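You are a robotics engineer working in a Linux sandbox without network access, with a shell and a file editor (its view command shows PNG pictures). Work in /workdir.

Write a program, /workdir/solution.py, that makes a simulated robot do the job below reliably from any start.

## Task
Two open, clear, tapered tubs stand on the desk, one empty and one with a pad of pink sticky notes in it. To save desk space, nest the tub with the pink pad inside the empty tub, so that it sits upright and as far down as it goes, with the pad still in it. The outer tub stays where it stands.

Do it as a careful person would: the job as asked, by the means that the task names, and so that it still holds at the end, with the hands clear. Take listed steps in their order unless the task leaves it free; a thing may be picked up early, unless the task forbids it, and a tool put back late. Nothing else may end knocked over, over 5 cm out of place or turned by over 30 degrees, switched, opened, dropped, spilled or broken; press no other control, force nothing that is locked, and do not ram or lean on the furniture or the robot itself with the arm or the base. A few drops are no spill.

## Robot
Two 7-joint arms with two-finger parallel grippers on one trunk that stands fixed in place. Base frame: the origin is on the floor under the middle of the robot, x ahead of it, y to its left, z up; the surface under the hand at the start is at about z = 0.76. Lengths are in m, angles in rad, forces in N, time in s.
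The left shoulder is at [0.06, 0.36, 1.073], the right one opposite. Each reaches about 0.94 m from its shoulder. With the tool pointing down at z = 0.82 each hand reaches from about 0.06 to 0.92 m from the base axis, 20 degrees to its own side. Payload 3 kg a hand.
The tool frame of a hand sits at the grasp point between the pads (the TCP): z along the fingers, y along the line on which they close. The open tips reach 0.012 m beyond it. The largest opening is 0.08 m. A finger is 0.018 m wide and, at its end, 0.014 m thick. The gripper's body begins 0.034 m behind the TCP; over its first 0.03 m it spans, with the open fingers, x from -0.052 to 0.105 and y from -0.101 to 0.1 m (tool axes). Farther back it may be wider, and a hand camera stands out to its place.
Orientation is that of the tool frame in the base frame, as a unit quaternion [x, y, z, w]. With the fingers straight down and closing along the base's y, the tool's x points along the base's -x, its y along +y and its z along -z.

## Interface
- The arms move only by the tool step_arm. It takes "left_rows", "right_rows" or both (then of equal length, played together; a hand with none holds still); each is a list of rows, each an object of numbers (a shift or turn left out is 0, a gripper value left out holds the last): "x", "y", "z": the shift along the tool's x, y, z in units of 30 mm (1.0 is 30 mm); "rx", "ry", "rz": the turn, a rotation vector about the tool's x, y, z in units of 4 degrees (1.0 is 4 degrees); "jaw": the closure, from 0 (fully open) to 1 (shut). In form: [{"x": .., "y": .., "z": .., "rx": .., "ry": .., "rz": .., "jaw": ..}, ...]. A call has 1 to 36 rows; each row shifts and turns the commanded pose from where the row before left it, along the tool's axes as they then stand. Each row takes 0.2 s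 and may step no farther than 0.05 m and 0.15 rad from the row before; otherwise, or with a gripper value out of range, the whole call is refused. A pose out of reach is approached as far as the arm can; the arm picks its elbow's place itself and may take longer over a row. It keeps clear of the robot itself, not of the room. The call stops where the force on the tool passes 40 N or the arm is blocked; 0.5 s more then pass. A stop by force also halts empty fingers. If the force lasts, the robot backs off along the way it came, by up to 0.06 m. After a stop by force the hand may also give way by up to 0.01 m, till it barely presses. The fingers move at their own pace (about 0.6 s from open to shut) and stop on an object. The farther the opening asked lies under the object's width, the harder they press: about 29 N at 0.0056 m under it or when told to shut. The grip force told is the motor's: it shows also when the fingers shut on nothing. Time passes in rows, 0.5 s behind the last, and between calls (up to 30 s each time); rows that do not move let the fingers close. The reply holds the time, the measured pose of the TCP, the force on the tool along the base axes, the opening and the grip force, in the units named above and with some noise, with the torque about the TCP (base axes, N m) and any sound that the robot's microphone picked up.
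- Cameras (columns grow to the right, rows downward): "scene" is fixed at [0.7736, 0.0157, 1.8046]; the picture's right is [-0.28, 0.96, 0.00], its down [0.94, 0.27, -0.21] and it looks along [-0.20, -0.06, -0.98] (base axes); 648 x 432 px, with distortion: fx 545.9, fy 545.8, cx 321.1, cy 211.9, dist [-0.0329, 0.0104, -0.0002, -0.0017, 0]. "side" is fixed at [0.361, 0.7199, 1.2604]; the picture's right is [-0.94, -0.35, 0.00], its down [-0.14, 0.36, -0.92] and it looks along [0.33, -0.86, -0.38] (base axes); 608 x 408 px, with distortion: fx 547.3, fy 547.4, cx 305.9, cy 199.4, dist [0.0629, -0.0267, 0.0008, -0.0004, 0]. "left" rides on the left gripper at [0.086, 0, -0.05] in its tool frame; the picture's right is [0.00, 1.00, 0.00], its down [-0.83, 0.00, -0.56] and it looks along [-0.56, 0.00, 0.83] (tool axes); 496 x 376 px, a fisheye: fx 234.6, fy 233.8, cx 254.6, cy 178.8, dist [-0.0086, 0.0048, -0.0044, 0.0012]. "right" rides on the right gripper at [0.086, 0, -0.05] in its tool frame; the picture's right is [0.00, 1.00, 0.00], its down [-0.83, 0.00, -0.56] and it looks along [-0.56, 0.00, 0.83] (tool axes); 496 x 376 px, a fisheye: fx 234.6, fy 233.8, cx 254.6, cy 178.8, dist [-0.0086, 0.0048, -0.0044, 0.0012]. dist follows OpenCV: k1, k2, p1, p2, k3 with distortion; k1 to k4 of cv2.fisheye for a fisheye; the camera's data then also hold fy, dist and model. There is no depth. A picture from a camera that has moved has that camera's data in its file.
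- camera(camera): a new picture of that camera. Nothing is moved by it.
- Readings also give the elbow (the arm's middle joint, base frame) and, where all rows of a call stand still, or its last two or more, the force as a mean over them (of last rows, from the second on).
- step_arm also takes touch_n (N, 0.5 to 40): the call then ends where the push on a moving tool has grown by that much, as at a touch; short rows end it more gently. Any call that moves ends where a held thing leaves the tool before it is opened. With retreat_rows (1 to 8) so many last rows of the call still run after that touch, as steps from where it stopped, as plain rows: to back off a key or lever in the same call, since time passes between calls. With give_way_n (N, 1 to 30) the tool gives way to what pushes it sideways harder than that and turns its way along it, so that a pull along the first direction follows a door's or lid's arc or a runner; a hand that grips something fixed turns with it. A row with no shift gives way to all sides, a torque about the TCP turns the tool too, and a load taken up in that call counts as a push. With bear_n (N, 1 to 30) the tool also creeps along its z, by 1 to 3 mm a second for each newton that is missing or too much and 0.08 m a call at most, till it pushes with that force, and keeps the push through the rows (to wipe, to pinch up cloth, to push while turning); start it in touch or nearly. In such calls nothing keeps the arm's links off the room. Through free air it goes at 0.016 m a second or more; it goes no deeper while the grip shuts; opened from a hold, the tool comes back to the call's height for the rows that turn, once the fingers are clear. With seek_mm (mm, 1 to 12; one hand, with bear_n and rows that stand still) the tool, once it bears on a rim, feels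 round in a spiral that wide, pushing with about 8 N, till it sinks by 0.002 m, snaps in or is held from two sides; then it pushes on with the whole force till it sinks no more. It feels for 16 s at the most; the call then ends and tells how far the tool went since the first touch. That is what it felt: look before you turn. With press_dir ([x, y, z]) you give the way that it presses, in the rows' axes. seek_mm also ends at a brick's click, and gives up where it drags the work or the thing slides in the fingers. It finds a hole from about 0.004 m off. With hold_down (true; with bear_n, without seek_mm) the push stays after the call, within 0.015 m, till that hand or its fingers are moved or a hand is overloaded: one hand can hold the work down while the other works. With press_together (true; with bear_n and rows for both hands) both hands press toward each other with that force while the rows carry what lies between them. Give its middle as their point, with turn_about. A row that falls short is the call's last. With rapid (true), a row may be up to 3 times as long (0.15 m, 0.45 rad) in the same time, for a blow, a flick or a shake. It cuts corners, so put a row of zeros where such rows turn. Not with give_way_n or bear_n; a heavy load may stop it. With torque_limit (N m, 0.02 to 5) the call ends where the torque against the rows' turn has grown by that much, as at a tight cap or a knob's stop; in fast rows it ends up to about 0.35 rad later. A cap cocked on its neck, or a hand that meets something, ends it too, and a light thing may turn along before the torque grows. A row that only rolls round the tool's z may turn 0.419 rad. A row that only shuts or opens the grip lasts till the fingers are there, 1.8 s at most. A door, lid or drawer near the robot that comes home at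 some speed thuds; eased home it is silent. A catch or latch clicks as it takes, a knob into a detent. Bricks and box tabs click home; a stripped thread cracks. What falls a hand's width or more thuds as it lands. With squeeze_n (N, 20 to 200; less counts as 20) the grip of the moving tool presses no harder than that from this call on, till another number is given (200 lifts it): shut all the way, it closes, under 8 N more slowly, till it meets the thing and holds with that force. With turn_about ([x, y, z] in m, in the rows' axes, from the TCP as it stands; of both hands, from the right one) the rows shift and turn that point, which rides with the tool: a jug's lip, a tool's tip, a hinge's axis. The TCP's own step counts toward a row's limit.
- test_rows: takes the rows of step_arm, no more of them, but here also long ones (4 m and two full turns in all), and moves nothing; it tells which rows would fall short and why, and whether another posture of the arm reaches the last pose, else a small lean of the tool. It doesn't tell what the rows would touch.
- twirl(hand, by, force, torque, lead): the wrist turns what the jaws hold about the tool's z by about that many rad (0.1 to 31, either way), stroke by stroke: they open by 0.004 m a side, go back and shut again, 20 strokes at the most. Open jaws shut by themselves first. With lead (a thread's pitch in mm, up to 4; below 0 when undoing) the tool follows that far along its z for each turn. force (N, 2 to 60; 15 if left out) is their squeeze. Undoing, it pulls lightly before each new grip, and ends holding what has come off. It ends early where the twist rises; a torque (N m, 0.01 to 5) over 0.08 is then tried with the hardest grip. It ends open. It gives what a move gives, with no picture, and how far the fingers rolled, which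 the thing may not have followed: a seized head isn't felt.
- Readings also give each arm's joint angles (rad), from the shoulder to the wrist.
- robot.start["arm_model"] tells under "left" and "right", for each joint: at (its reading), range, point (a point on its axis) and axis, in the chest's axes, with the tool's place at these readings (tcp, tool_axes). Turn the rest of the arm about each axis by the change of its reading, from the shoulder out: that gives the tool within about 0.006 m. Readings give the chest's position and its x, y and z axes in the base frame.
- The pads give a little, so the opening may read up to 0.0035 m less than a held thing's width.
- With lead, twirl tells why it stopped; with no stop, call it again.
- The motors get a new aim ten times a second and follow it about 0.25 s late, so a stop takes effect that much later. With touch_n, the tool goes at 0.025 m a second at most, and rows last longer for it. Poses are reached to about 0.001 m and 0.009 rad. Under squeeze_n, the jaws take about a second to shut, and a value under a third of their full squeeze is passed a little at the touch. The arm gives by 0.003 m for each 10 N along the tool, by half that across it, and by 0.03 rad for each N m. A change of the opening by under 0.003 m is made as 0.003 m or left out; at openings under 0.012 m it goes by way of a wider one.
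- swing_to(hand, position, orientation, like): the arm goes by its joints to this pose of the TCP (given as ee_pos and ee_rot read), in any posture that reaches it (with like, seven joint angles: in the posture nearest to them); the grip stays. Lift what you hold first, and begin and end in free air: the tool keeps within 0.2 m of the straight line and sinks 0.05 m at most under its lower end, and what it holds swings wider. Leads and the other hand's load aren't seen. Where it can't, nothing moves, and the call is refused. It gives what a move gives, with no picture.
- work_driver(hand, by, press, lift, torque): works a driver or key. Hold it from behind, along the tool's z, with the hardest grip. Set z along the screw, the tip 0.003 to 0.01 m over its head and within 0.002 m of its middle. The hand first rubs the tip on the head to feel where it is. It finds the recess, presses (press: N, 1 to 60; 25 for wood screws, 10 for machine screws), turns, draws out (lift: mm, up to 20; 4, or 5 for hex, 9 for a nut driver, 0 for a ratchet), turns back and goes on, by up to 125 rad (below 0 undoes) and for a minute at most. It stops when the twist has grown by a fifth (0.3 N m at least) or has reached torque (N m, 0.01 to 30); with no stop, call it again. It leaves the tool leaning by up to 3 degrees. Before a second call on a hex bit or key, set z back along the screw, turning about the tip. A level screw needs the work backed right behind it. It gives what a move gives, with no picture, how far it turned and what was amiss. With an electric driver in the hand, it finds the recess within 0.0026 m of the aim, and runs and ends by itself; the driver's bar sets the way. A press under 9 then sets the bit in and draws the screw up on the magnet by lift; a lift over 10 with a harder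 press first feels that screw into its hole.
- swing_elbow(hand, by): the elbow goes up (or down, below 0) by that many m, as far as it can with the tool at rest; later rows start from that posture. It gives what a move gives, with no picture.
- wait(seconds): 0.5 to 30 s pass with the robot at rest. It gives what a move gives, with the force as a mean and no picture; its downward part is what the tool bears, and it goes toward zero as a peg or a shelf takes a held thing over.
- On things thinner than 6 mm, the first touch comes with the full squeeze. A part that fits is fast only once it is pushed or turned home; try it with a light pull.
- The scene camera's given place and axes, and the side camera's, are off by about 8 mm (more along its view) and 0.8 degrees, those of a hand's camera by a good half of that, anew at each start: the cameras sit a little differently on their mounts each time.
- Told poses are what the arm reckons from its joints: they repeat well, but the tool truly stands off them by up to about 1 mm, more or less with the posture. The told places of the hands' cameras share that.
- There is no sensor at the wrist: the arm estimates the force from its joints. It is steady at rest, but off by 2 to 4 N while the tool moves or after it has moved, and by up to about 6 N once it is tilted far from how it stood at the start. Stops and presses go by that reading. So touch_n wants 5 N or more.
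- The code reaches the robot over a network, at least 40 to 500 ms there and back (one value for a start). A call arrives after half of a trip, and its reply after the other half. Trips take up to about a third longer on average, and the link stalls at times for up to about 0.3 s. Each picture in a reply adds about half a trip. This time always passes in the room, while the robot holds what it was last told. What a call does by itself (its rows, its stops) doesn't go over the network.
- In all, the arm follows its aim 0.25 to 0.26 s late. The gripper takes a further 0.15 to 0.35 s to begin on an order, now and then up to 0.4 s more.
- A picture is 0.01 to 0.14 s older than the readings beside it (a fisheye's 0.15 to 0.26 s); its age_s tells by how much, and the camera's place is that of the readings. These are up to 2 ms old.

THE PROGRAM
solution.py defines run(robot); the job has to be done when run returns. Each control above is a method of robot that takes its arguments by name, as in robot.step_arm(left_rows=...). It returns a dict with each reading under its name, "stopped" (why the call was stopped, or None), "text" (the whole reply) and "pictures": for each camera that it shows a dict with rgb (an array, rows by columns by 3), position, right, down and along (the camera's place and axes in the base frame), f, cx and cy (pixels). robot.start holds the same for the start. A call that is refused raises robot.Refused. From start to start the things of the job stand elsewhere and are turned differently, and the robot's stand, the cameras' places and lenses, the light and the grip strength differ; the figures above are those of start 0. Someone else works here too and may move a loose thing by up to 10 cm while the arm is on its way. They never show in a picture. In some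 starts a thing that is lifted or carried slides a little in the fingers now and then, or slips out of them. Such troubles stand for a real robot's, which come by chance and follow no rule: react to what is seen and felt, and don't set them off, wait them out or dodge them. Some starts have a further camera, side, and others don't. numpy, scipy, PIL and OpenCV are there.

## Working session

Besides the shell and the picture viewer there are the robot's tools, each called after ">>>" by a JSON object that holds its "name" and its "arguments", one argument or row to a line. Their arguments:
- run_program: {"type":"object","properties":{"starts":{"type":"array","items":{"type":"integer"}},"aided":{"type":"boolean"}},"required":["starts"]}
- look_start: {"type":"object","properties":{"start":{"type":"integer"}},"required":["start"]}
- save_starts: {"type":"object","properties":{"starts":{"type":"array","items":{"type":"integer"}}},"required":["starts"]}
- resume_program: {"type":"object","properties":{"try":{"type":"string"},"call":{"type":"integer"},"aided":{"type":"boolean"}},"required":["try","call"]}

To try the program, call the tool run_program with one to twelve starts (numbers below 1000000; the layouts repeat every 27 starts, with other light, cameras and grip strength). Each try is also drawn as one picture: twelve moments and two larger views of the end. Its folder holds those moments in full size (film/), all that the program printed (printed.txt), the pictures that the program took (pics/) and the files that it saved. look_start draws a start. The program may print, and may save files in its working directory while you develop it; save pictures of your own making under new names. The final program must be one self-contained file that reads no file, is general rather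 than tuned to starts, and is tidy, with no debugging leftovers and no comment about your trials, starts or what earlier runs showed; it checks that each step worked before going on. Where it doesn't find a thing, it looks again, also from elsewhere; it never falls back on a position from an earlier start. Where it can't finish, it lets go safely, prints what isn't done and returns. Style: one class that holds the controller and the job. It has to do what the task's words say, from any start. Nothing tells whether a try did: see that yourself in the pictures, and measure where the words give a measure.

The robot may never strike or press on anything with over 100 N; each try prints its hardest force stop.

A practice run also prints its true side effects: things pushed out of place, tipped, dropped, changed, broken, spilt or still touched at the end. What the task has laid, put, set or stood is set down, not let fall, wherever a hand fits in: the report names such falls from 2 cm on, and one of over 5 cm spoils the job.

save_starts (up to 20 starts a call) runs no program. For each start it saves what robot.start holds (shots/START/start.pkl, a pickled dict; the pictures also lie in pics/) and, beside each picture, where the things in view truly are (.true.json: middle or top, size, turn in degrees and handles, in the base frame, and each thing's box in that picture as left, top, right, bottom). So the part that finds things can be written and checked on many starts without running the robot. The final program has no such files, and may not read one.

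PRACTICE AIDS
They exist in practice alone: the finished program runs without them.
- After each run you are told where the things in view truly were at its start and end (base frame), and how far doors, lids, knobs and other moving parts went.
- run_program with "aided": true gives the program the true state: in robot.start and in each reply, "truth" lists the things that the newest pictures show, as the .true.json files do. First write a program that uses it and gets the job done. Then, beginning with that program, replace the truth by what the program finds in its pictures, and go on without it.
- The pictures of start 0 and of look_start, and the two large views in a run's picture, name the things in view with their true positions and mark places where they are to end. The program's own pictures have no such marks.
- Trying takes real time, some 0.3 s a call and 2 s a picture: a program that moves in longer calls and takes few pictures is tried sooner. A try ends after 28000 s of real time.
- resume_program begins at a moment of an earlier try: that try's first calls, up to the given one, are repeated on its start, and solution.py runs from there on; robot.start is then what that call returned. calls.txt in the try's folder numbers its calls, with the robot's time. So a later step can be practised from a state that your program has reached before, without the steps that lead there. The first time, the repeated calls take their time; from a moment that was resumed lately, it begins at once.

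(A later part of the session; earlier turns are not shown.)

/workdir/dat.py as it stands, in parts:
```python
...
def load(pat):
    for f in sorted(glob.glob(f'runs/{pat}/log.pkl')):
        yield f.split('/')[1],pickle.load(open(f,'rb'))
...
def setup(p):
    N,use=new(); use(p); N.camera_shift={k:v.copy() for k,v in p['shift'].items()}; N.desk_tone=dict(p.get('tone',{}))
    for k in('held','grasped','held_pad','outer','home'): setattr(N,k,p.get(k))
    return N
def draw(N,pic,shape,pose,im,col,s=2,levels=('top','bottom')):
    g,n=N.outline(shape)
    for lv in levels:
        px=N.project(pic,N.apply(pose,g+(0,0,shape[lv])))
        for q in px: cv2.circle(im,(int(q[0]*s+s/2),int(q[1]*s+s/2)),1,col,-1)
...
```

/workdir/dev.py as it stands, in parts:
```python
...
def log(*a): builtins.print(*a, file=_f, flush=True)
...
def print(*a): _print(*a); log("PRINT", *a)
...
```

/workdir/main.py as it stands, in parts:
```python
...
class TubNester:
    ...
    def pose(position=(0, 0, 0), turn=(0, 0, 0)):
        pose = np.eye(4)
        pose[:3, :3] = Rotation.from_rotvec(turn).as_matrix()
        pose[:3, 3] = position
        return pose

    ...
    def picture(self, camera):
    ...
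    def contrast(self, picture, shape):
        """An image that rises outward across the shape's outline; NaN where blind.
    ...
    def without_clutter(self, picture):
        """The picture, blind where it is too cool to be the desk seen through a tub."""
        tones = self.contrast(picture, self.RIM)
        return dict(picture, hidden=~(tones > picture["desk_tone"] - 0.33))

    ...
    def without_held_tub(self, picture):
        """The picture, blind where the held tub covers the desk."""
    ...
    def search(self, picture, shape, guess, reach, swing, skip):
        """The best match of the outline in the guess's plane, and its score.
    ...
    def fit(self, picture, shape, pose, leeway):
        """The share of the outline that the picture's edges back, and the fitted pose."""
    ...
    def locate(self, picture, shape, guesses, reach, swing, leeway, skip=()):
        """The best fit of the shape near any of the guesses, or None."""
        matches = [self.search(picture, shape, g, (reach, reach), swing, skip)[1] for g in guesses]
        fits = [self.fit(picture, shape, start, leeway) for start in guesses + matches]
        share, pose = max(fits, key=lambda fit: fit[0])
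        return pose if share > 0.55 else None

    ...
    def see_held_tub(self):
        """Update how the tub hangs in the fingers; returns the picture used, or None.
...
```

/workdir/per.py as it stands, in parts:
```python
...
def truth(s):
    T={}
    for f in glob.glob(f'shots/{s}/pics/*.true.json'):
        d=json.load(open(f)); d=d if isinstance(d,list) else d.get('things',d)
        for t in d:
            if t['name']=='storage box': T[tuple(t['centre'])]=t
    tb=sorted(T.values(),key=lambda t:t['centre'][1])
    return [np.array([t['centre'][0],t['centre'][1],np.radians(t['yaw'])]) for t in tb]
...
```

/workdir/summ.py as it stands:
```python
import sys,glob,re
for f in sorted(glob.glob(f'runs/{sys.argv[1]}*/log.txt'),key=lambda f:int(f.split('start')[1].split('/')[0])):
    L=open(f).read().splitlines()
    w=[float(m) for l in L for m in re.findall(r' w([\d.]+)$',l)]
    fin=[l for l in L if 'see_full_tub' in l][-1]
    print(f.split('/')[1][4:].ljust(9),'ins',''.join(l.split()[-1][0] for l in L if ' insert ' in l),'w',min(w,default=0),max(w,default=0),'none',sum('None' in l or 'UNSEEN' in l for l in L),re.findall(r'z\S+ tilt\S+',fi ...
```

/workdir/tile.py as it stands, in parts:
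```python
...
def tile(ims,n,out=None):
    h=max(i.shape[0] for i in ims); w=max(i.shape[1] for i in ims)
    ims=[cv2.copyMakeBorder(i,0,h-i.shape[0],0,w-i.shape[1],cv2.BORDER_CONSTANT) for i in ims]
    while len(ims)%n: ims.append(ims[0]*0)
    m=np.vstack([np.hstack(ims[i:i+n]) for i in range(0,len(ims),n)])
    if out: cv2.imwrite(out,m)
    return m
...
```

>>> {"name": "run_program", "arguments": {
  "starts": [10,12,26,27,28,29,30,31,32,33,35,36],
  "aided": true
}}

```text
start 10: the program ran to its end; ended at 78 s after 38 calls; force stops 0; side effects: none; picture: runs/015_start10/film.png
truly, at the start (base frame, m): storage box middle [0.65, 0.1, 0.811], turned -90.0 degrees; storage box middle [0.623, -0.311, 0.811], turned 177.0 degrees; sticky notes middle [0.65, 0.1, 0.769], turned -90.0 degrees; brush pen cap middle [0.804, 0.177, 0.766], turned 93.0 degrees; brush pen cap middle [0.809, 0.233, 0.766], turned 87.0 degrees; fineliner cap middle [0.846, 0.426, 0.898], turned 96.0 degrees; fineliner cap middle [0.803, 0.271, 0.766], turned 92.0 degrees
truly, at the end (base frame, m): storage box middle [0.621, -0.312, 0.881], turned -3.0 degrees; storage box middle [0.621, -0.312, 0.811], turned 177.0 degrees; sticky notes middle [0.622, -0.311, 0.839], turned -3.0 degrees
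truly, parts that move: brush label key slides from 0 (shut) to 3 (open) mm: -0 at the start, -0 to -0 on the way, -0 at the end; felt label key slides from 0 (shut) to 3 (open) mm: -0 at the start, -0 to -0 on the way, -0 at the end; black label key slides from 0 (shut) to 3 (open) mm: -0 at the start, -0 to -0 on the way, -0 at the end; label printer power switch slides from 0 (shut) to 14 (open) mm: 0 at the start, 0 to 0 on the way, 0 at the end; label printer lid turns from 0 (shut) to 105 (open) degrees: -0 at the start, -0 to -0 on the way, -0 at the end; journal cover turns from 0 (shut) to 184 (open) degrees: -0 at the start, -0 to -0 on the way, -0 at the end
Done: the tub with the pad sits upright and fully down in the other.

start 12: the program ran to its end; ended at 77 s after 48 calls; force stops 0; side effects: none; picture: runs/015_start12/film.png
truly, at the start (base frame, m): storage box middle [0.7, 0.15, 0.811], turned -90.0 degrees; storage box middle [0.641, -0.193, 0.811], turned -47.0 degrees; sticky notes middle [0.7, 0.15, 0.769], turned -90.0 degrees; felt label key middle [0.896, -0.263, 0.813], slid to -0.0 (shut 0.0, open 0.003)
truly, at the end (base frame, m): storage box middle [0.64, -0.194, 0.881], turned -47.0 degrees; storage box middle [0.64, -0.194, 0.811], turned -47.0 degrees
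truly, parts that move: felt label key slides from 0 (shut) to 3 (open) mm: -0 at the start, -0 to -0 on the way, -0 at the end; journal cover turns from 0 (shut) to 184 (open) degrees: -0 at the start, -0 to -0 on the way, -0 at the end; black label key slides from 0 (shut) to 3 (open) mm: -0 at the start, -0 to -0 on the way, -0 at the end; brush label key slides from 0 (shut) to 3 (open) mm: -0 at the start, -0 to -0 on the way, -0 at the end; label printer power switch slides from 0 (shut) to 14 (open) mm: 0 at the start, 0 to 0 on the way, 0 at the end; label printer lid turns from 0 (shut) to 105 (open) degrees: -0 at the start, -0 to -0 on the way, -0 at the end
Done: the tub with the pad sits upright and fully down in the other.

start 26: the program ran to its end; ended at 68 s after 37 calls; force stops 0; side effects: none; picture: runs/015_start26/film.png
truly, at the start (base frame, m): storage box middle [0.7, 0.1, 0.811], turned -90.0 degrees; storage box middle [0.647, -0.339, 0.811], turned -105.0 degrees; sticky notes middle [0.7, 0.1, 0.769], turned -90.0 degrees; fineliner cap middle [0.896, 0.426, 0.898], turned 96.0 degrees; fineliner cap middle [0.894, 0.438, 0.898], turned 93.0 degrees; fineliner cap middle [0.894, 0.45, 0.898], turned 88.0 degrees; brush pen cap middle [0.854, 0.176, 0.766], turned 93.0 degrees; brush pen cap middle [0.859, 0.233, 0.766], turned 87.0 degrees; fineliner cap middle [0.853, 0.271, 0.766], turned 92.0 degrees; fineliner cap middle [0.892, 0.462, 0.898], turned 92.0 degrees; lettering pen cap middle [0.891, 0.427, 0.854], turned 95.0 degrees; drawing pen cap middle [0.844, 0.325, 0.766], turned 85.0 degrees; fineliner cap middle [0.893, 0.474, 0.898], turned 92.0 degrees; lettering pen cap middle [0.891, 0.442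, 0.853], turned 98.0 degrees; fineliner cap middle [0.893, 0.487, 0.898], turned 98.0 degrees; drawing pen cap middle [0.852, 0.346, 0.766], turned 94.0 degrees
truly, at the end (base frame, m): storage box middle [0.646, -0.339, 0.881], turned -105.0 degrees; storage box middle [0.646, -0.339, 0.811], turned -105.0 degrees; sticky notes middle [0.646, -0.339, 0.839], turned -105.0 degrees
truly, parts that move: journal cover turns from 0 (shut) to 184 (open) degrees: -0 at the start, -0 to -0 on the way, -0 at the end; felt label key slides from 0 (shut) to 3 (open) mm: -0 at the start, -0 to -0 on the way, -0 at the end; brush label key slides from 0 (shut) to 3 (open) mm: -0 at the start, -0 to -0 on the way, -0 at the end; black label key slides from 0 (shut) to 3 (open) mm: -0 at the start, -0 to -0 on the way, -0 at the end; label printer power switch slides from 0 (shut) to 14 (open) mm: 0 at the start, 0 to 0 on the way, 0 at the end; label printer lid turns from 0 (shut) to 105 (open) degrees: -0 at the start, -0 to -0 on the way, -0 at the end
Done: the tub with the pad sits upright and fully down in the other.

start 27: the program ran to its end; ended at 126 s after 68 calls; force stops 0; side effects: none; picture: runs/015_start27/film.png
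truly, at the start (base frame, m): storage box middle [0.75, 0.2, 0.811], turned -90.0 degrees; storage box middle [0.697, -0.165, 0.811], turned 45.0 degrees; sticky notes middle [0.75, 0.2, 0.769], turned -90.0 degrees; brush label key middle [0.946, -0.18, 0.813], slid to -0.0 (shut 0.0, open 0.003); felt label key middle [0.946, -0.213, 0.813], slid to -0.0 (shut 0.0, open 0.003); black label key middle [0.946, -0.147, 0.813], slid to -0.0 (shut 0.0, open 0.003); label printer power switch middle [0.964, -0.206, 0.815], slid to 0.0 (shut 0.0, open 0.014)
truly, at the end (base frame, m): storage box middle [0.682, -0.166, 0.881], turned -134.0 degrees; storage box middle [0.682, -0.166, 0.811], turned 46.0 degrees
truly, parts that move: brush label key slides from 0 (shut) to 3 (open) mm: -0 at the start, -0 to -0 on the way, -0 at the end; felt label key slides from 0 (shut) to 3 (open) mm: -0 at the start, -0 to -0 on the way, -0 at the end; black label key slides from 0 (shut) to 3 (open) mm: -0 at the start, -0 to -0 on the way, -0 at the end; label printer power switch slides from 0 (shut) to 14 (open) mm: 0 at the start, 0 to 0 on the way, 0 at the end; journal cover turns from 0 (shut) to 184 (open) degrees: -0 at the start, -0 to -0 on the way, -0 at the end; label printer lid turns from 0 (shut) to 105 (open) degrees: -0 at the start, -0 to -0 on the way, -0 at the end
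Starting again: the place for the tub is out of reach with this grip.
While putting the tub back: the place for the tub is out of reach with this grip.
Done: the tub with the pad sits upright and fully down in the other.

start 28: the program ran to its end; ended at 68 s after 37 calls; force stops 0; side effects: none; picture: runs/015_start28/film.png
truly, at the start (base frame, m): storage box middle [0.75, 0.15, 0.811], turned -90.0 degrees; storage box middle [0.694, -0.167, 0.811], turned 17.0 degrees
truly, at the end (base frame, m): storage box middle [0.693, -0.165, 0.881], turned -163.0 degrees; storage box middle [0.693, -0.165, 0.811], turned 17.0 degrees
truly, parts that move: journal cover turns from 0 (shut) to 184 (open) degrees: -0 at the start, -0 to -0 on the way, -0 at the end; black label key slides from 0 (shut) to 3 (open) mm: -0 at the start, -0 to -0 on the way, -0 at the end; brush label key slides from 0 (shut) to 3 (open) mm: -0 at the start, -0 to -0 on the way, -0 at the end; felt label key slides from 0 (shut) to 3 (open) mm: -0 at the start, -0 to -0 on the way, -0 at the end; label printer power switch slides from 0 (shut) to 14 (open) mm: 0 at the start, 0 to 0 on the way, 0 at the end; label printer lid turns from 0 (shut) to 105 (open) degrees: -0 at the start, -0 to -0 on the way, -0 at the end
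Done: the tub with the pad sits upright and fully down in the other.

start 29: the program ran to its end; ended at 67 s after 40 calls; force stops 0; side effects: box tipped; notes tipped; picture: runs/015_start29/film.png
truly, at the start (base frame, m): storage box middle [0.75, 0.15, 0.811], turned -90.0 degrees; storage box middle [0.711, -0.156, 0.811], turned 94.0 degrees; sticky notes middle [0.75, 0.15, 0.769], turned -90.0 degrees
truly, at the end (base frame, m): storage box middle [0.867, -0.144, 0.852], turned -92.0 degrees; storage box middle [0.708, -0.156, 0.811], turned 94.0 degrees; sticky notes middle [0.846, -0.149, 0.812], turned -92.0 degrees; felt label key middle [0.946, -0.263, 0.813], slid to -0.0 (shut 0.0, open 0.003); brush label key middle [0.946, -0.23, 0.813], slid to -0.0 (shut 0.0, open 0.003); label printer power switch middle [0.964, -0.256, 0.815], slid to 0.0 (shut 0.0, open 0.014); black label key middle [0.946, -0.197, 0.813], slid to -0.0 (shut 0.0, open 0.003)
truly, parts that move: journal cover turns from 0 (shut) to 184 (open) degrees: -0 at the start, -0 to -0 on the way, -0 at the end; black label key slides from 0 (shut) to 3 (open) mm: -0 at the start, -0 to -0 on the way, -0 at the end; brush label key slides from 0 (shut) to 3 (open) mm: -0 at the start, -0 to -0 on the way, -0 at the end; felt label key slides from 0 (shut) to 3 (open) mm: -0 at the start, -0 to -0 on the way, -0 at the end; label printer power switch slides from 0 (shut) to 14 (open) mm: 0 at the start, 0 to 0 on the way, 0 at the end; label printer lid turns from 0 (shut) to 105 (open) degrees: -0 at the start, -0 to -0 on the way, -0 at the end
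Starting again: the place for the tub is out of reach with this grip.
While putting the tub back: the place for the tub is out of reach with this grip.
Not done: the tubs were not seen to be nested; the tub with the pad was not found.

start 30: the program ran to its end; ended at 789 s after 358 calls; force stops 0; side effects: none; picture: runs/015_start30/film.png
truly, at the start (base frame, m): storage box middle [0.75, 0.1, 0.811], turned -90.0 degrees; storage box middle [0.74, -0.338, 0.811], turned -80.0 degrees; sticky notes middle [0.75, 0.1, 0.769], turned -90.0 degrees
truly, at the end (base frame, m): storage box middle [0.753, 0.105, 0.811], turned -90.0 degrees; storage box middle [0.74, -0.338, 0.811], turned -80.0 degrees; sticky notes middle [0.752, 0.105, 0.769], turned -90.0 degrees; brush pen cap middle [0.904, 0.176, 0.766], turned 93.0 degrees; brush pen cap middle [0.909, 0.233, 0.766], turned 87.0 degrees; fineliner cap middle [0.903, 0.271, 0.766], turned 92.0 degrees; drawing pen cap middle [0.894, 0.325, 0.766], turned 85.0 degrees; brush pen middle [0.98, 0.18, 0.766], turned 93.0 degrees; drawing pen cap middle [0.902, 0.346, 0.766], turned 94.0 degrees; fineliner middle [0.957, 0.273, 0.765], turned 92.0 degrees; journal cover middle [0.98, -0.085, 0.776], turned to -0.0 degrees (shut 0.0, open 184.0); brush pen middle [0.985, 0.229, 0.766], turned 87.0 degrees; bullet journal middle [0.98, -0.085, 0.767], turned -90.0 degrees; fineliner cap middle [0.946, 0.426, 0.898], turned 96.0 degrees
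truly, parts that move: journal cover turns from 0 (shut) to 184 (open) degrees: -0 at the start, -0 to -0 on the way, -0 at the end; felt label key slides from 0 (shut) to 3 (open) mm: -0 at the start, -0 to -0 on the way, -0 at the end; brush label key slides from 0 (shut) to 3 (open) mm: -0 at the start, -0 to -0 on the way, -0 at the end; label printer power switch slides from 0 (shut) to 14 (open) mm: 0 at the start, 0 to 0 on the way, 0 at the end; black label key slides from 0 (shut) to 3 (open) mm: -0 at the start, -0 to -0 on the way, -0 at the end; label printer lid turns from 0 (shut) to 105 (open) degrees: -0 at the start, -0 to -0 on the way, -0 at the end
Starting again: the empty tub is not where it was.
Starting again: the empty tub is not where it was.
Starting again: the empty tub is not where it was.
Starting again: the empty tub is not where it was.
Starting again: the empty tub is not where it was.
Starting again: the empty tub is not where it was.
Starting again: the empty tub is not where it was.
Not done: the tubs were not seen to be nested; the attempts to seat the tub ran out.

start 31: the program ran to its end; ended at 64 s after 37 calls; force stops 0; side effects: none; picture: runs/015_start31/film.png
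truly, at the start (base frame, m): storage box middle [0.65, 0.2, 0.811], turned -90.0 degrees; storage box middle [0.618, -0.237, 0.811], turned -107.0 degrees; sticky notes middle [0.65, 0.2, 0.769], turned -90.0 degrees; felt label key middle [0.846, -0.213, 0.813], slid to -0.0 (shut 0.0, open 0.003); brush label key middle [0.846, -0.18, 0.813], slid to -0.0 (shut 0.0, open 0.003); black label key middle [0.846, -0.147, 0.813], slid to -0.0 (shut 0.0, open 0.003); label printer power switch middle [0.864, -0.206, 0.815], slid to 0.0 (shut 0.0, open 0.014)
truly, at the end (base frame, m): storage box middle [0.618, -0.238, 0.881], turned -107.0 degrees; storage box middle [0.618, -0.238, 0.811], turned -107.0 degrees; sticky notes middle [0.619, -0.238, 0.839], turned -107.0 degrees
truly, parts that move: felt label key slides from 0 (shut) to 3 (open) mm: -0 at the start, -0 to -0 on the way, -0 at the end; brush label key slides from 0 (shut) to 3 (open) mm: -0 at the start, -0 to -0 on the way, -0 at the end; black label key slides from 0 (shut) to 3 (open) mm: -0 at the start, -0 to -0 on the way, -0 at the end; label printer power switch slides from 0 (shut) to 14 (open) mm: 0 at the start, 0 to 0 on the way, 0 at the end; journal cover turns from 0 (shut) to 184 (open) degrees: -0 at the start, -0 to -0 on the way, -0 at the end; label printer lid turns from 0 (shut) to 105 (open) degrees: -0 at the start, -0 to -0 on the way, -0 at the end
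Done: the tub with the pad sits upright and fully down in the other.

start 32: the program ran to its end; ended at 65 s after 37 calls; force stops 0; side effects: none; picture: runs/015_start32/film.png
truly, at the start (base frame, m): storage box middle [0.65, 0.2, 0.811], turned -90.0 degrees; storage box middle [0.587, -0.256, 0.811], turned -169.0 degrees; sticky notes middle [0.65, 0.2, 0.769], turned -90.0 degrees; brush pen cap middle [0.804, 0.276, 0.766], turned 93.0 degrees; brush pen cap middle [0.809, 0.333, 0.766], turned 87.0 degrees; fineliner cap middle [0.803, 0.371, 0.766], turned 92.0 degrees; felt label key middle [0.846, -0.213, 0.813], slid to -0.0 (shut 0.0, open 0.003); brush label key middle [0.846, -0.18, 0.813], slid to -0.0 (shut 0.0, open 0.003); black label key middle [0.846, -0.147, 0.813], slid to -0.0 (shut 0.0, open 0.003); drawing pen cap middle [0.794, 0.425, 0.766], turned 85.0 degrees; label printer power switch middle [0.864, -0.206, 0.815], slid to 0.0 (shut 0.0, open 0.014); fineliner cap middle [0.846, 0.526, 0.898], turned 96.0 degrees; fineliner cap middle [0.844, 0.538, 0.898], turned 93.0 degrees; drawing pen cap middle [0.802, 0.446, 0.766], turned 94.0 degrees; fineliner cap middle [0.844, 0.55, 0.898], turned 88.0 degrees; lettering pen cap middle [0.841, 0.527, 0.854], turned 95.0 degrees
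truly, at the end (base frame, m): storage box middle [0.587, -0.258, 0.881], turned -169.0 degrees; storage box middle [0.587, -0.258, 0.811], turned -169.0 degrees; sticky notes middle [0.587, -0.257, 0.839], turned -169.0 degrees
truly, parts that move: felt label key slides from 0 (shut) to 3 (open) mm: -0 at the start, -0 to -0 on the way, -0 at the end; brush label key slides from 0 (shut) to 3 (open) mm: -0 at the start, -0 to -0 on the way, -0 at the end; black label key slides from 0 (shut) to 3 (open) mm: -0 at the start, -0 to -0 on the way, -0 at the end; label printer power switch slides from 0 (shut) to 14 (open) mm: 0 at the start, 0 to 0 on the way, 0 at the end; journal cover turns from 0 (shut) to 184 (open) degrees: -0 at the start, -0 to -0 on the way, -0 at the end; label printer lid turns from 0 (shut) to 105 (open) degrees: -0 at the start, -0 to -0 on the way, -0 at the end
Done: the tub with the pad sits upright and fully down in the other.

start 33: the program ran to its end; ended at 80 s after 39 calls; force stops 0; side effects: none; picture: runs/015_start33/film.png
truly, at the start (base frame, m): storage box middle [0.7, 0.2, 0.811], turned -90.0 degrees; storage box middle [0.626, -0.106, 0.811], turned -6.0 degrees; sticky notes middle [0.7, 0.2, 0.769], turned -90.0 degrees
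truly, at the end (base frame, m): storage box middle [0.624, -0.106, 0.881], turned 174.0 degrees; storage box middle [0.625, -0.106, 0.811], turned -6.0 degrees
truly, parts that move: journal cover turns from 0 (shut) to 184 (open) degrees: -0 at the start, -0 to -0 on the way, -0 at the end; black label key slides from 0 (shut) to 3 (open) mm: -0 at the start, -0 to -0 on the way, -0 at the end; brush label key slides from 0 (shut) to 3 (open) mm: -0 at the start, -0 to -0 on the way, -0 at the end; felt label key slides from 0 (shut) to 3 (open) mm: -0 at the start, -0 to -0 on the way, -0 at the end; label printer power switch slides from 0 (shut) to 14 (open) mm: 0 at the start, 0 to 0 on the way, 0 at the end; label printer lid turns from 0 (shut) to 105 (open) degrees: -0 at the start, -0 to -0 on the way, -0 at the end
Done: the tub with the pad sits upright and fully down in the other.

start 35: the program ran to its end; ended at 111 s after 53 calls; force stops 0; side effects: none; picture: runs/015_start35/film.png
truly, at the start (base frame, m): storage box middle [0.75, 0.1, 0.811], turned -90.0 degrees; storage box middle [0.716, -0.295, 0.811], turned 141.0 degrees; sticky notes middle [0.75, 0.1, 0.769], turned -90.0 degrees; brush pen cap middle [0.904, 0.176, 0.766], turned 93.0 degrees; brush pen cap middle [0.909, 0.233, 0.766], turned 87.0 degrees; fineliner cap middle [0.903, 0.271, 0.766], turned 92.0 degrees; fineliner cap middle [0.946, 0.426, 0.898], turned 96.0 degrees; drawing pen cap middle [0.894, 0.325, 0.766], turned 85.0 degrees; fineliner cap middle [0.944, 0.438, 0.898], turned 93.0 degrees; fineliner cap middle [0.944, 0.45, 0.898], turned 88.0 degrees; drawing pen cap middle [0.902, 0.346, 0.766], turned 94.0 degrees; lettering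 pen cap middle [0.941, 0.427, 0.854], turned 95.0 degrees; fineliner cap middle [0.942, 0.462, 0.898], turned 92.0 degrees; lettering pen cap middle [0.941, 0.442, 0.853], turned 98.0 degrees; fineliner cap middle [0.943, 0.474, 0.898], turned 92.0 degrees
truly, at the end (base frame, m): storage box middle [0.718, -0.294, 0.881], turned -42.0 degrees; storage box middle [0.718, -0.294, 0.811], turned 138.0 degrees; sticky notes middle [0.718, -0.293, 0.839], turned -41.0 degrees
truly, parts that move: journal cover turns from 0 (shut) to 184 (open) degrees: -0 at the start, -0 to -0 on the way, -0 at the end; brush label key slides from 0 (shut) to 3 (open) mm: -0 at the start, -0 to -0 on the way, -0 at the end; felt label key slides from 0 (shut) to 3 (open) mm: -0 at the start, -0 to -0 on the way, -0 at the end; black label key slides from 0 (shut) to 3 (open) mm: -0 at the start, -0 to -0 on the way, -0 at the end; label printer power switch slides from 0 (shut) to 14 (open) mm: 0 at the start, 0 to 0 on the way, 0 at the end; label printer lid turns from 0 (shut) to 105 (open) degrees: -0 at the start, -0 to -0 on the way, -0 at the end
Done: the tub with the pad sits upright and fully down in the other.

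start 36: the program ran to its end; ended at 68 s after 38 calls; force stops 0; side effects: none; picture: runs/015_start36/film.png
truly, at the start (base frame, m): storage box middle [0.65, 0.2, 0.811], turned -90.0 degrees; storage box middle [0.616, -0.293, 0.811], turned -6.0 degrees; sticky notes middle [0.65, 0.2, 0.769], turned -90.0 degrees; felt label key middle [0.846, -0.213, 0.813], slid to -0.0 (shut 0.0, open 0.003); brush label key middle [0.846, -0.18, 0.813], slid to -0.0 (shut 0.0, open 0.003); black label key middle [0.846, -0.147, 0.813], slid to -0.0 (shut 0.0, open 0.003); label printer power switch middle [0.864, -0.206, 0.815], slid to 0.0 (shut 0.0, open 0.014); brush pen cap middle [0.804, 0.276, 0.766], turned 93.0 degrees; label printer middle [0.895, -0.18, 0.785], turned -90.0 degrees
truly, at the end (base frame, m): storage box middle [0.616, -0.291, 0.881], turned -5.0 degrees; storage box middle [0.616, -0.291, 0.811], turned -5.0 degrees; sticky notes middle [0.619, -0.285, 0.839], turned -6.0 degrees
truly, parts that move: felt label key slides from 0 (shut) to 3 (open) mm: -0 at the start, -0 to -0 on the way, -0 at the end; brush label key slides from 0 (shut) to 3 (open) mm: -0 at the start, -0 to -0 on the way, -0 at the end; black label key slides from 0 (shut) to 3 (open) mm: -0 at the start, -0 to -0 on the way, -0 at the end; label printer power switch slides from 0 (shut) to 14 (open) mm: 0 at the start, 0 to 0 on the way, 0 at the end; journal cover turns from 0 (shut) to 184 (open) degrees: -0 at the start, -0 to -0 on the way, -0 at the end; label printer lid turns from 0 (shut) to 105 (open) degrees: -0 at the start, -0 to -0 on the way, -0 at the end; top pedestal drawer slides from 0 (shut) to 605 (open) mm: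 0 at the start, 0 to 0 on the way, 0 at the end
Done: the tub with the pad sits upright and fully down in the other.
```

```bash
cd /workdir && python summ.py 015
```

```text
start10   ins T w 2.9 2.9 none 0 ['z72.0 tilt2.1/1'] 77.8 (621,-312,811,177,0) (621,-312,881,-3,1) []
start12   ins FT w 2.9 3.0 none 0 ['z71.0 tilt0.5/1'] 76.5 (640,-194,811,-47,0) (640,-194,881,-47,1) []
start26   ins T w 3.0 3.0 none 0 ['z70.7 tilt0.8/0'] 67.8 (646,-339,811,-105,0) (646,-339,881,-105,0) []
start27   ins T w 2.8 3.2 none 1 ['z69.4 tilt0.3/1'] 125.5 (682,-166,811,46,0) (682,-166,881,-134,1) ['Starting again: the place for the tub is out', 'While putting the tub back: the place for th']
start28   ins T w 2.9 2.9 none 0 ['z70.3 tilt0.2/1'] 68.4 (693,-165,811,17,0) (693,-165,881,-163,1) []
start29   ins  w 3.1 3.1 none 0 ['z0.0 tilt0.0/0'] 66.6 (708,-156,811,94,0) (867,-144,852,-92,51) ['Starting again: the place for the tub is out', 'While putting the tub back: the place for th', 'Not done: the tubs were not seen to be neste']
start30   ins  w 3.0 3.4 none 0 ['z0.0 tilt0.0/0'] 789.0 (740,-338,811,-80,0) (753,105,811,-90,0) ['Starting again: the empty tub is not where i', 'Starting again: the empty tub is not where i', 'Starting again: the empty tub is not where i', 'Starting again: the empty tub is not where i', 'Starting again: the empty tub is not where i', 'Starting again: the empty tub is not where i', 'Starting again: the empty tub is not where i', 'Not done: the tubs were not seen to be neste']
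start31   ins T w 3.2 3.2 none 0 ['z69.6 tilt0.3/0'] 63.5 (618,-238,811,-107,0) (618,-238,881,-107,0) []
start32   ins T w 3.1 3.1 none 0 ['z69.7 tilt0.8/0'] 64.6 (587,-258,811,-169,0) (587,-258,881,-169,0) []
start33   ins T w 3.2 3.2 none 0 ['z69.7 tilt0.8/0'] 79.7 (625,-106,811,-6,0) (624,-106,881,174,0) []
start35   ins T w 3.3 3.3 none 0 ['z70.6 tilt0.8/1'] 110.7 (718,-294,811,138,0) (718,-294,881,-42,1) []
start36   ins T w 5.4 5.4 none 0 ['z70.1 tilt0.7/1'] 67.7 (616,-291,811,-5,0) (616,-291,881,-5,1) []
```

```bash
cd /workdir && for s in 27 29 35 12; do echo == $s; cut -c1-140 runs/015_start$s/log.txt | grep -v stop | head -15; done; echo == 30; cut -c1-140 runs/015_start30/log.txt | head -12; python - <<'E'
import pickle
for s in (30,35):
    P=pickle.load(open(f'/workdir/runs/015_start{s}/log.pkl','rb'))
    print([(i,p['tag'][:20]) for i,p in enumerate(P[:16])][7:])
E
```

```text
== 27
6 see_full_tub err[-10.4 -10.5 -0.0] yaw-0.4 z0.0 tilt0.0/0 pad z0.0 t0.0 (697,-165,811,45,0) (750,200,811,-90,0)
14 see_empty_tub err[-0.8 -5.6 0.0] yaw0.3 z0.0 tilt0.0/0
14 choose_grip ('left', -1, np.float64(-0.07))
24 see_full_tub err[-9.4 -6.3 0.0] yaw-0.0 z0.0 tilt0.0/0 pad z0.0 t0.0 (697,-165,811,45,0) (750,200,811,-90,0)
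39 see_held_tub err[-10.0 -8.0 -1.0] yaw-0.1 z132.0 tilt2.1/2 w3.2
47 see_held_tub err[-9.2 -7.9 -1.2] yaw-0.3 z136.8 tilt0.4/2 w3.2
PRINT Starting again: the place for the tub is out of reach with this grip.
PRINT While putting the tub back: the place for the tub is out of reach with this grip.
51 lower_to True z102.2 (697,-165,811,45,0) (771,-197,914,-134,1)
57 recover (697,-165,811,45,0) (772,-196,913,-134,0)
69 see_full_tub err[-2.2 -4.7 -1.9] yaw0.5 z100.1 tilt1.3/0 pad z96.7 t0.7 (697,-165,811,45,0) (772,-196,913,-134,0)
69 choose_grip ('right', 1, np.float64(0.07))
73 see_full_tub None(697,-165,811,45,0) (772,-196,913,-134,0)
77 see_full_tub err[-3.6 -3.4 -3.0] yaw0.1 z99.1 tilt2.0/0 pad z96.6 t0.9 (697,-165,811,45,0) (772,-196,913,-134,0)
77 choose_grip ('right', 1, np.float64(-0.07))
== 29
5 see_full_tub err[0.9 -4.0 0.0] yaw-0.0 z0.0 tilt0.0/0 pad z0.0 t0.0 (711,-156,811,94,0) (750,150,811,-90,0)
14 see_empty_tub err[-5.7 1.8 0.0] yaw0.7 z0.0 tilt0.0/0
14 choose_grip ('right', 1, np.float64(-0.07))
19 see_full_tub err[-3.1 0.8 0.0] yaw0.3 z0.0 tilt0.0/0 pad z0.0 t0.0 (711,-156,811,94,0) (750,150,811,-90,0)
32 see_held_tub err[-2.3 1.2 -1.2] yaw0.4 z131.8 tilt1.1/1 w3.1
38 see_held_tub err[-1.6 1.7 -1.5] yaw-0.0 z135.5 tilt0.5/0 w3.1
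PRINT Starting again: the place for the tub is out of reach with this grip.
PRINT While putting the tub back: the place for the tub is out of reach with this grip.
42 lower_to True z100.8 (711,-156,811,94,0) (801,-170,913,-85,0)
45 recover (708,-156,811,94,0) (867,-144,852,-92,51)
PRINT Not done: the tubs were not seen to be nested; the tub with the pad was not found.
END 66.6 (708,-156,811,94,0) (867,-144,852,-92,51)
== 35
4 see_full_tub err[-12.6 -9.4 0.0] yaw0.4 z0.0 tilt0.0/0 pad z0.0 t0.0 (716,-295,811,141,0) (750,100,811,-90,0)
13 see_empty_tub err[-5.5 -1.4 0.0] yaw-0.2 z0.0 tilt0.0/0
13 choose_grip ('right', 1, np.float64(-0.07))
19 see_full_tub err[-5.5 -0.5 0.0] yaw-0.4 z0.0 tilt0.0/0 pad z0.0 t0.0 (716,-295,811,141,0) (750,100,811,-90,0)
34 see_held_tub err[-6.2 0.3 0.3] yaw0.6 z133.3 tilt1.5/2 w3.3
41 see_held_tub err[-7.2 0.8 -0.1] yaw0.6 z133.9 tilt0.9/0 w3.3
54 see_held_tub err[-6.5 1.1 -1.3] yaw-0.1 z135.7 tilt0.2/1 w3.3
67 see_held_tub err[-6.8 1.6 -1.0] yaw0.5 z136.0 tilt0.3/1 w3.3
80 see_held_tub err[-6.9 1.5 -0.8] yaw0.0 z134.2 tilt0.3/1 w3.3
80 sight_outer err[-5.9 -1.6 0.0] yaw-2.5 z0.0 tilt0.0/0 (716,-295,811,141,0) (793,-248,946,-42,1)
84 lower_to False z85.2 (716,-295,811,141,0) (718,-293,897,-42,1)
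86 see_held_tub err[-6.1 1.1 -0.1] yaw0.5 z85.9 tilt0.7/1 w3.3
93 lower_to True z75.6 (717,-293,811,140,0) (718,-294,887,-42,1)
96 lower_to True z69.5 (718,-294,811,138,0) (718,-294,881,-42,0)
98 see_held_tub err[-7.0 0.5 0.2] yaw0.7 z70.2 tilt0.3/0 w3.3
== 12
5 see_full_tub err[-0.6 2.0 -0.0] yaw-0.3 z0.0 tilt0.0/0 pad z0.0 t0.0 (641,-193,811,-47,0) (700,150,811,-90,0)
13 see_empty_tub err[0.4 -1.7 0.0] yaw-0.3 z0.0 tilt0.0/0
13 choose_grip ('right', 1, np.float64(-0.07))
18 see_full_tub err[2.2 -1.8 0.0] yaw-0.0 z0.0 tilt0.0/0 pad z0.0 t0.0 (641,-193,811,-47,0) (700,150,811,-90,0)
32 see_held_tub err[1.3 -1.7 -0.4] yaw-0.0 z134.6 tilt0.7/1 w3.0
38 see_held_tub err[1.0 -1.6 -1.2] yaw-0.3 z134.8 tilt1.1/0 w3.0
38 sight_outer err[1.0 -0.6 0.0] yaw-0.3 z0.0 tilt0.0/0 (641,-193,811,-47,0) (712,-155,947,-47,0)
41 lower_to True z105.1 (641,-193,811,-47,0) (640,-194,917,-47,1)
42 see_held_tub err[0.6 -1.8 -0.6] yaw-0.2 z105.4 tilt0.4/1 w3.0
42 insert False
45 see_held_tub err[0.7 -0.7 -0.5] yaw-0.2 z134.5 tilt0.5/1 w3.0
48 see_held_tub err[0.8 -0.9 -1.2] yaw-0.4 z134.8 tilt0.2/1 w3.0
48 sight_outer err[0.8 0.2 0.0] yaw-0.0 z0.0 tilt0.0/0 (641,-193,811,-47,0) (713,-154,947,-47,1)
52 lower_to False z85.9 (641,-193,811,-47,0) (641,-194,898,-47,1)
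53 see_held_tub err[0.3 -1.3 -0.8] yaw-0.3 z86.2 tilt0.2/1 w2.9
== 30
5 see_full_tub err[2.9 -10.9 0.0] yaw-0.6 z0.0 tilt0.0/0 pad z0.0 t0.0 (740,-338,811,-80,0) (750,100,811,-90,0)
14 see_empty_tub err[10.5 3.4 0.0] yaw-0.2 z0.0 tilt0.0/0
14 choose_grip ('right', 1, np.float64(-0.07))
20 see_full_tub err[10.0 3.3 -0.0] yaw-0.3 z0.0 tilt0.0/0 pad z0.0 t0.0 (740,-338,811,-80,0) (750,100,811,-90,0)
35 see_held_tub err[10.5 3.1 -0.2] yaw-0.4 z130.9 tilt2.9/2 w3.4
42 see_held_tub err[8.5 3.0 -1.4] yaw-0.1 z133.7 tilt3.4/1 w3.4
56 see_held_tub err[8.6 2.6 -1.8] yaw0.3 z135.2 tilt0.0/2 w3.4
70 see_held_tub err[8.5 2.9 -1.9] yaw-0.1 z134.1 tilt0.6/2 w3.4
83 see_held_tub err[9.1 2.7 -1.6] yaw-0.1 z135.4 tilt0.3/2 w3.4
PRINT Starting again: the empty tub is not where it was.
93 see_held_tub err[10.4 3.4 0.0] yaw-0.3 z137.1 tilt3.2/2 w3.4
99 lower_to False z10.8 (740,-338,811,-80,0) (750,101,823,-90,1)
[(7, 'pick_up/transfer/nes'), (8, 'see_held_tub/pick_up'), (9, 'see_held_tub/sight_o'), (10, 'sight_outer/insert'), (11, 'see_held_tub/sight_o'), (12, 'sight_outer/insert'), (13, 'see_held_tub/sight_o'), (14, 'sight_outer/insert'), (15, 'see_held_tub/sight_o')]
[(7, 'pick_up/transfer/nes'), (8, 'see_held_tub/pick_up'), (9, 'see_held_tub/sight_o'), (10, 'sight_outer/insert'), (11, 'see_held_tub/sight_o'), (12, 'sight_outer/insert'), (13, 'see_held_tub/sight_o'), (14, 'sight_outer/insert'), (15, 'see_held_tub/sight_o')]
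```

View /workdir/runs/015_start29/film.png

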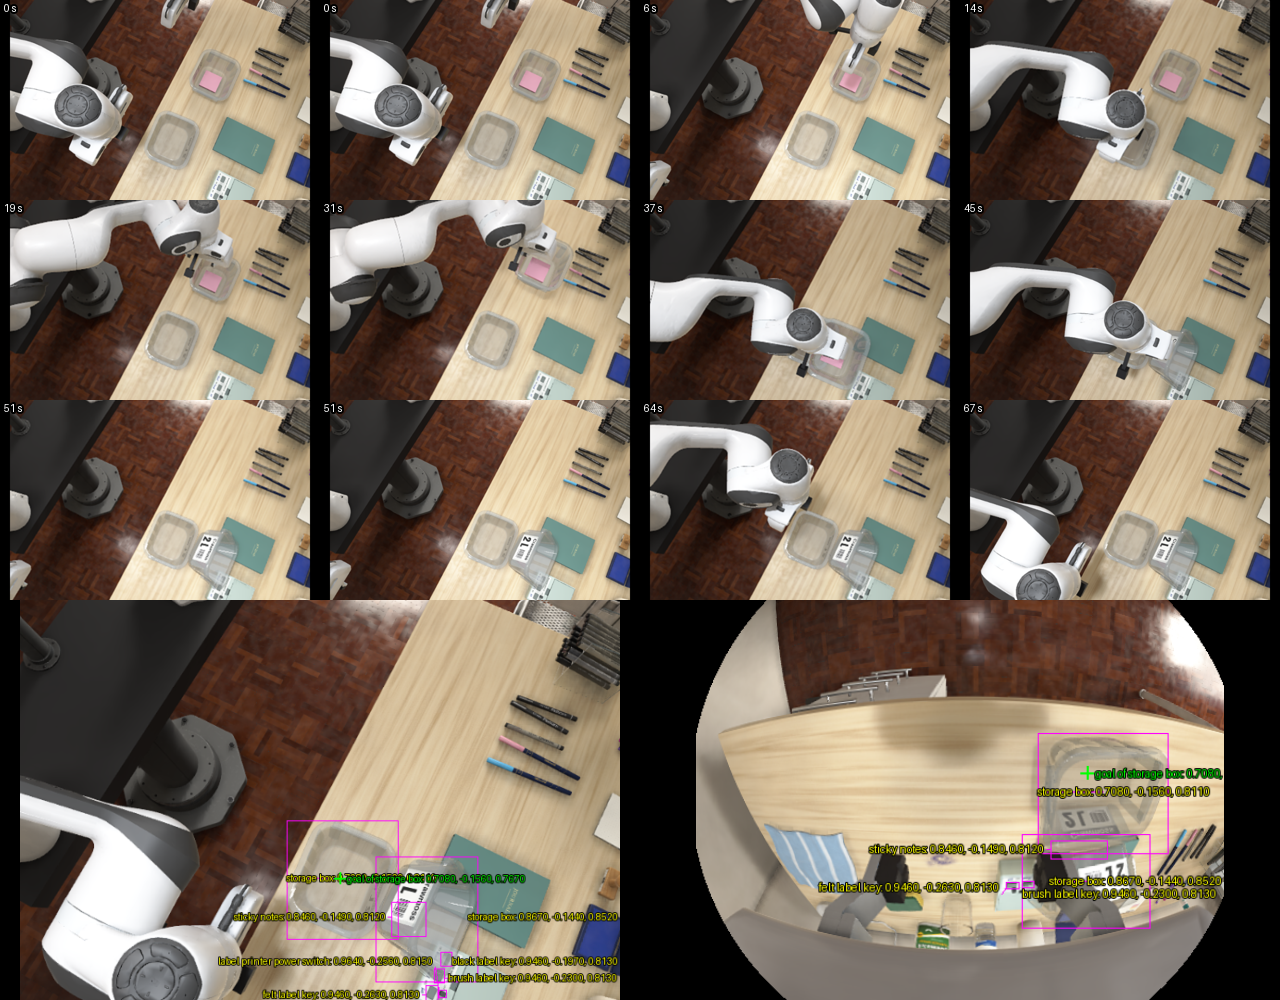

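```bash
cd /workdir && cat > t23.py <<'E'
from t21 import *
import sys
ims=[]
for a in sys.argv[1:]:
    run,i=a.split(':'); P=pickle.load(open(f'runs/{run}/log.pkl','rb')); p=P[int(i)]
    N=setup(p); q=N.without_clutter(N.without_held_tub(N.see_held_tub())); fit=N.fit
    im=big(p,1.3); m=cv2.resize(q['hidden'].astype(np.uint8),None,fx=1.3,fy=1.3)>0; im[m]=im[m]*0.5
    def g(pic,shape,pose,lee):
        r=fit(pic,shape,pose,lee); draw(N,pic,shape,r[1],im,(0,0,255),1.3); print(run,round(r[0],2),N.last,N.desk_tone); return r
    N.fit=g; N.locate(q,N.RIM,[N.outer],0.055,30,N.FLAT)
    con=np.nan_to_num(N.contrast(p,N.RIM)); con=cv2.cvtColor(np.clip((con+0.3)*250,0,255).astype(np.uint8),cv2.COLOR_GRAY2BGR)
    ims+=[im[:,200:],cv2.resize(con,None,fx=1.3,fy=1.3)[:,200:]]
tile(ims,4,'v.png')
E
python t23.py 015_start27:9 015_start29:9 015_start30:9 015_start35:9
```

```text
015_start27 0 (19, np.int64(22), np.float64(4.857107444352107)) {'scene': np.float64(0.2800000000000007), 'left': np.float64(0.2600000000000007), 'right': np.float64(0.36000000000000076)}
015_start27 0 (13, np.int64(42), np.float64(2.2611522086184626)) {'scene': np.float64(0.2800000000000007), 'left': np.float64(0.2600000000000007), 'right': np.float64(0.36000000000000076)}
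015_start29 0 (2, np.int64(17), np.float64(0.10019272677478998)) {'scene': np.float64(0.3000000000000007), 'left': np.float64(0.44000000000000083), 'right': np.float64(0.46000000000000085)}
015_start29 0 (10, np.int64(31), np.float64(3.7437189611514943)) {'scene': np.float64(0.3000000000000007), 'left': np.float64(0.44000000000000083), 'right': np.float64(0.46000000000000085)}
015_start30 0 (18, np.int64(18), np.float64(3.6305472545722695)) {'scene': np.float64(0.32000000000000073), 'left': np.float64(0.34000000000000075), 'right': np.float64(0.620000000000001)}
015_start30 0 (12, np.int64(48), np.float64(2.302189619014424)) {'scene': np.float64(0.32000000000000073), 'left': np.float64(0.34000000000000075), 'right': np.float64(0.620000000000001)}
015_start35 0 (16, np.int64(17), np.float64(3.463685826450789)) {'scene': np.float64(0.2800000000000007), 'left': np.float64(0.32000000000000073), 'right': np.float64(0.4200000000000008)}
015_start35 0 (20, np.int64(30), np.float64(2.842730024222077)) {'scene': np.float64(0.2800000000000007), 'left': np.float64(0.32000000000000073), 'right': np.float64(0.4200000000000008)}
```

View /workdir/v.png

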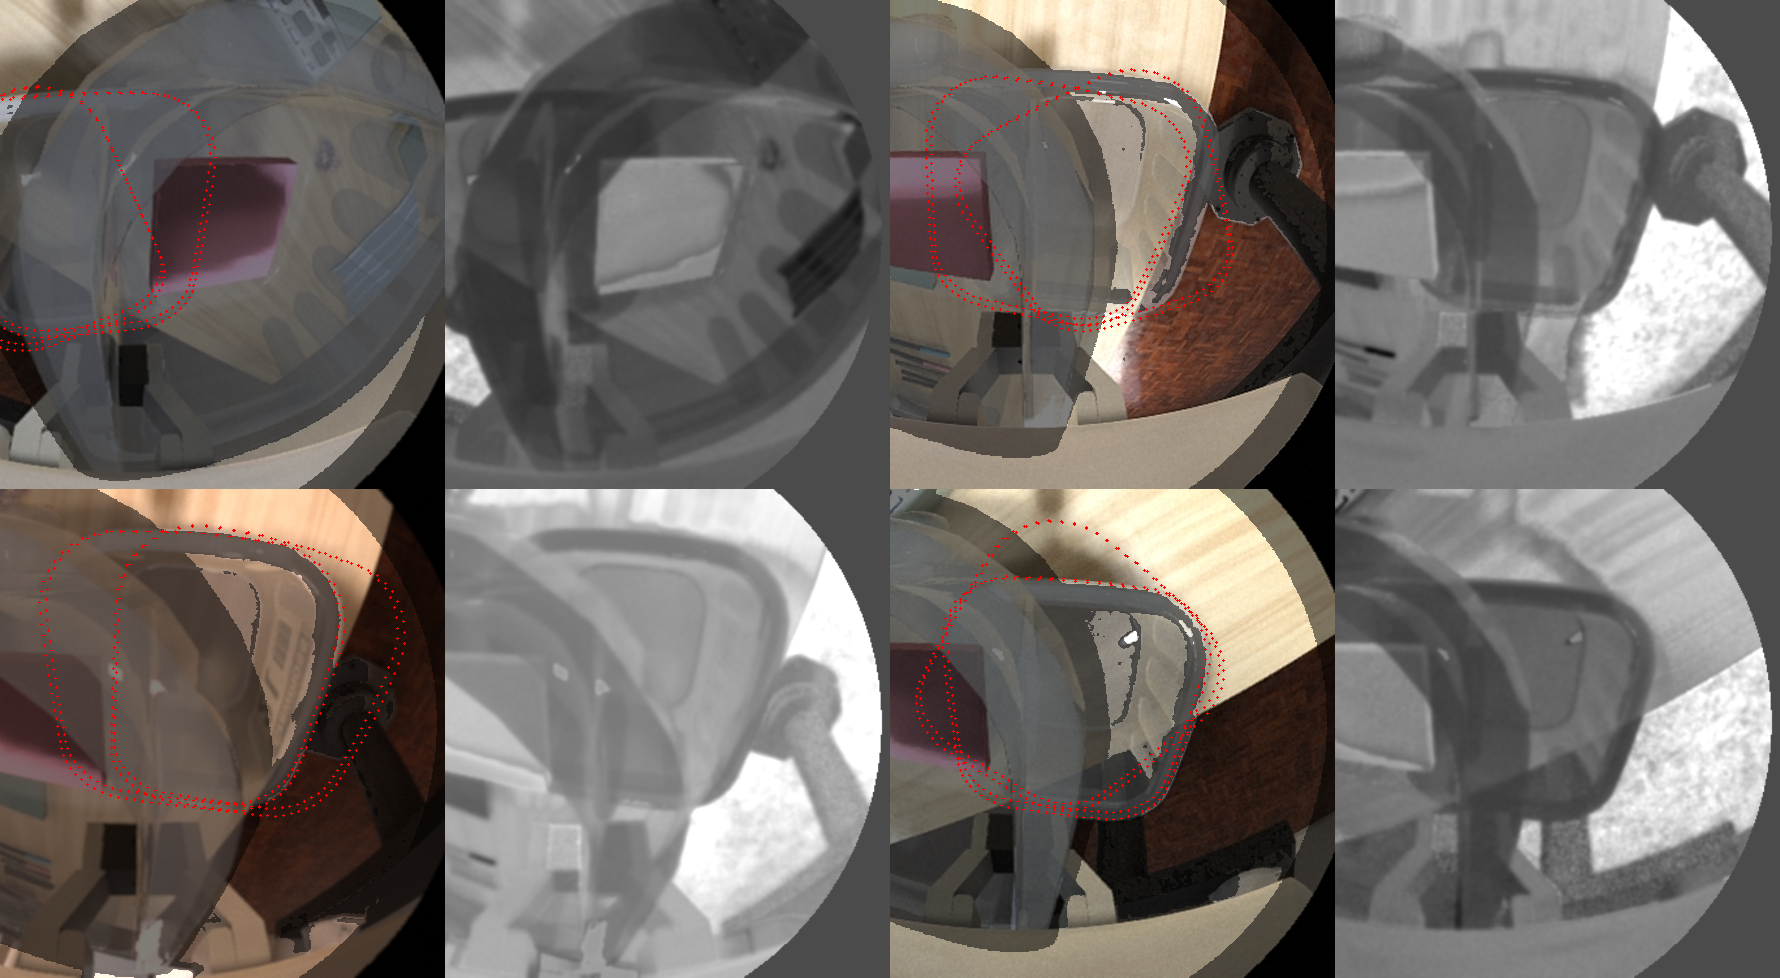

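```bash
cd /workdir && cat > t24.py <<'E'
from t21 import *
S=[(s,dict(per.load(s)['scene'],cam='scene'),)+tuple(per.truth(s)) for s in range(40)]
for thr in (0.33,0.45,0.55,9):
  W=[]
  for s,p,O,A in S:
    N,use=new(); use(p); p=N.picture('scene'); mid=N.pose((0.7,0,0.76)); pa=N.pose((*A[:2],0.76))
    q=dict(p,hidden=~(N.contrast(p,N.RIM)>p['desk_tone']-thr)); skip=[pa]; row=[]
    for k in range(3):
        o,po=N.search(q,N.RIM,mid,(0.25,0.55),90,skip); skip=skip+[po]; row.append((o,norm(po[:2,3]-O[:2])<0.04,N.fit(p,N.RIM,po,N.LEVEL)[0]))
    t=[r for r in row if r[1]]; fl=[r for r in row if not r[1]]
    W.append([t[0][0] if t else 0,fl[0][0],row[0][1],t[0][2] if t else 0,max(r[2] for r in fl)])
  W=np.array(W,float); print(thr,'true',np.round(np.sort(W[:,0])[:4],2).tolist(),'false',np.round(np.sort(W[:,1])[-4:],2).tolist(),'first',W[:,2].sum(),'share true',np.round(np.sort(W[:,3])[:4],2).tolist(),'false',np.round(np.sort(W[:,4])[-4:],2).tolist())
E
python t24.py
```

```text
0.33 true [0.45, 0.48, 0.56, 0.57] false [0.38, 0.4, 0.41, 0.41] first 40.0 share true [0.64, 0.69, 0.8, 0.82] false [0.5, 0.51, 0.54, 0.55]
0.45 true [0.44, 0.48, 0.55, 0.57] false [0.39, 0.4, 0.41, 0.41] first 40.0 share true [0.64, 0.69, 0.8, 0.82] false [0.57, 0.57, 0.58, 0.6]
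0.55 true [0.44, 0.48, 0.55, 0.57] false [0.56, 0.57, 0.58, 0.61] first 38.0 share true [0.64, 0.69, 0.8, 0.82] false [0.59, 0.6, 0.64, 0.65]
9 true [0.44, 0.48, 0.55, 0.57] false [0.56, 0.57, 0.6, 0.61] first 38.0 share true [0.64, 0.69, 0.8, 0.82] false [0.59, 0.6, 0.64, 0.65]
```

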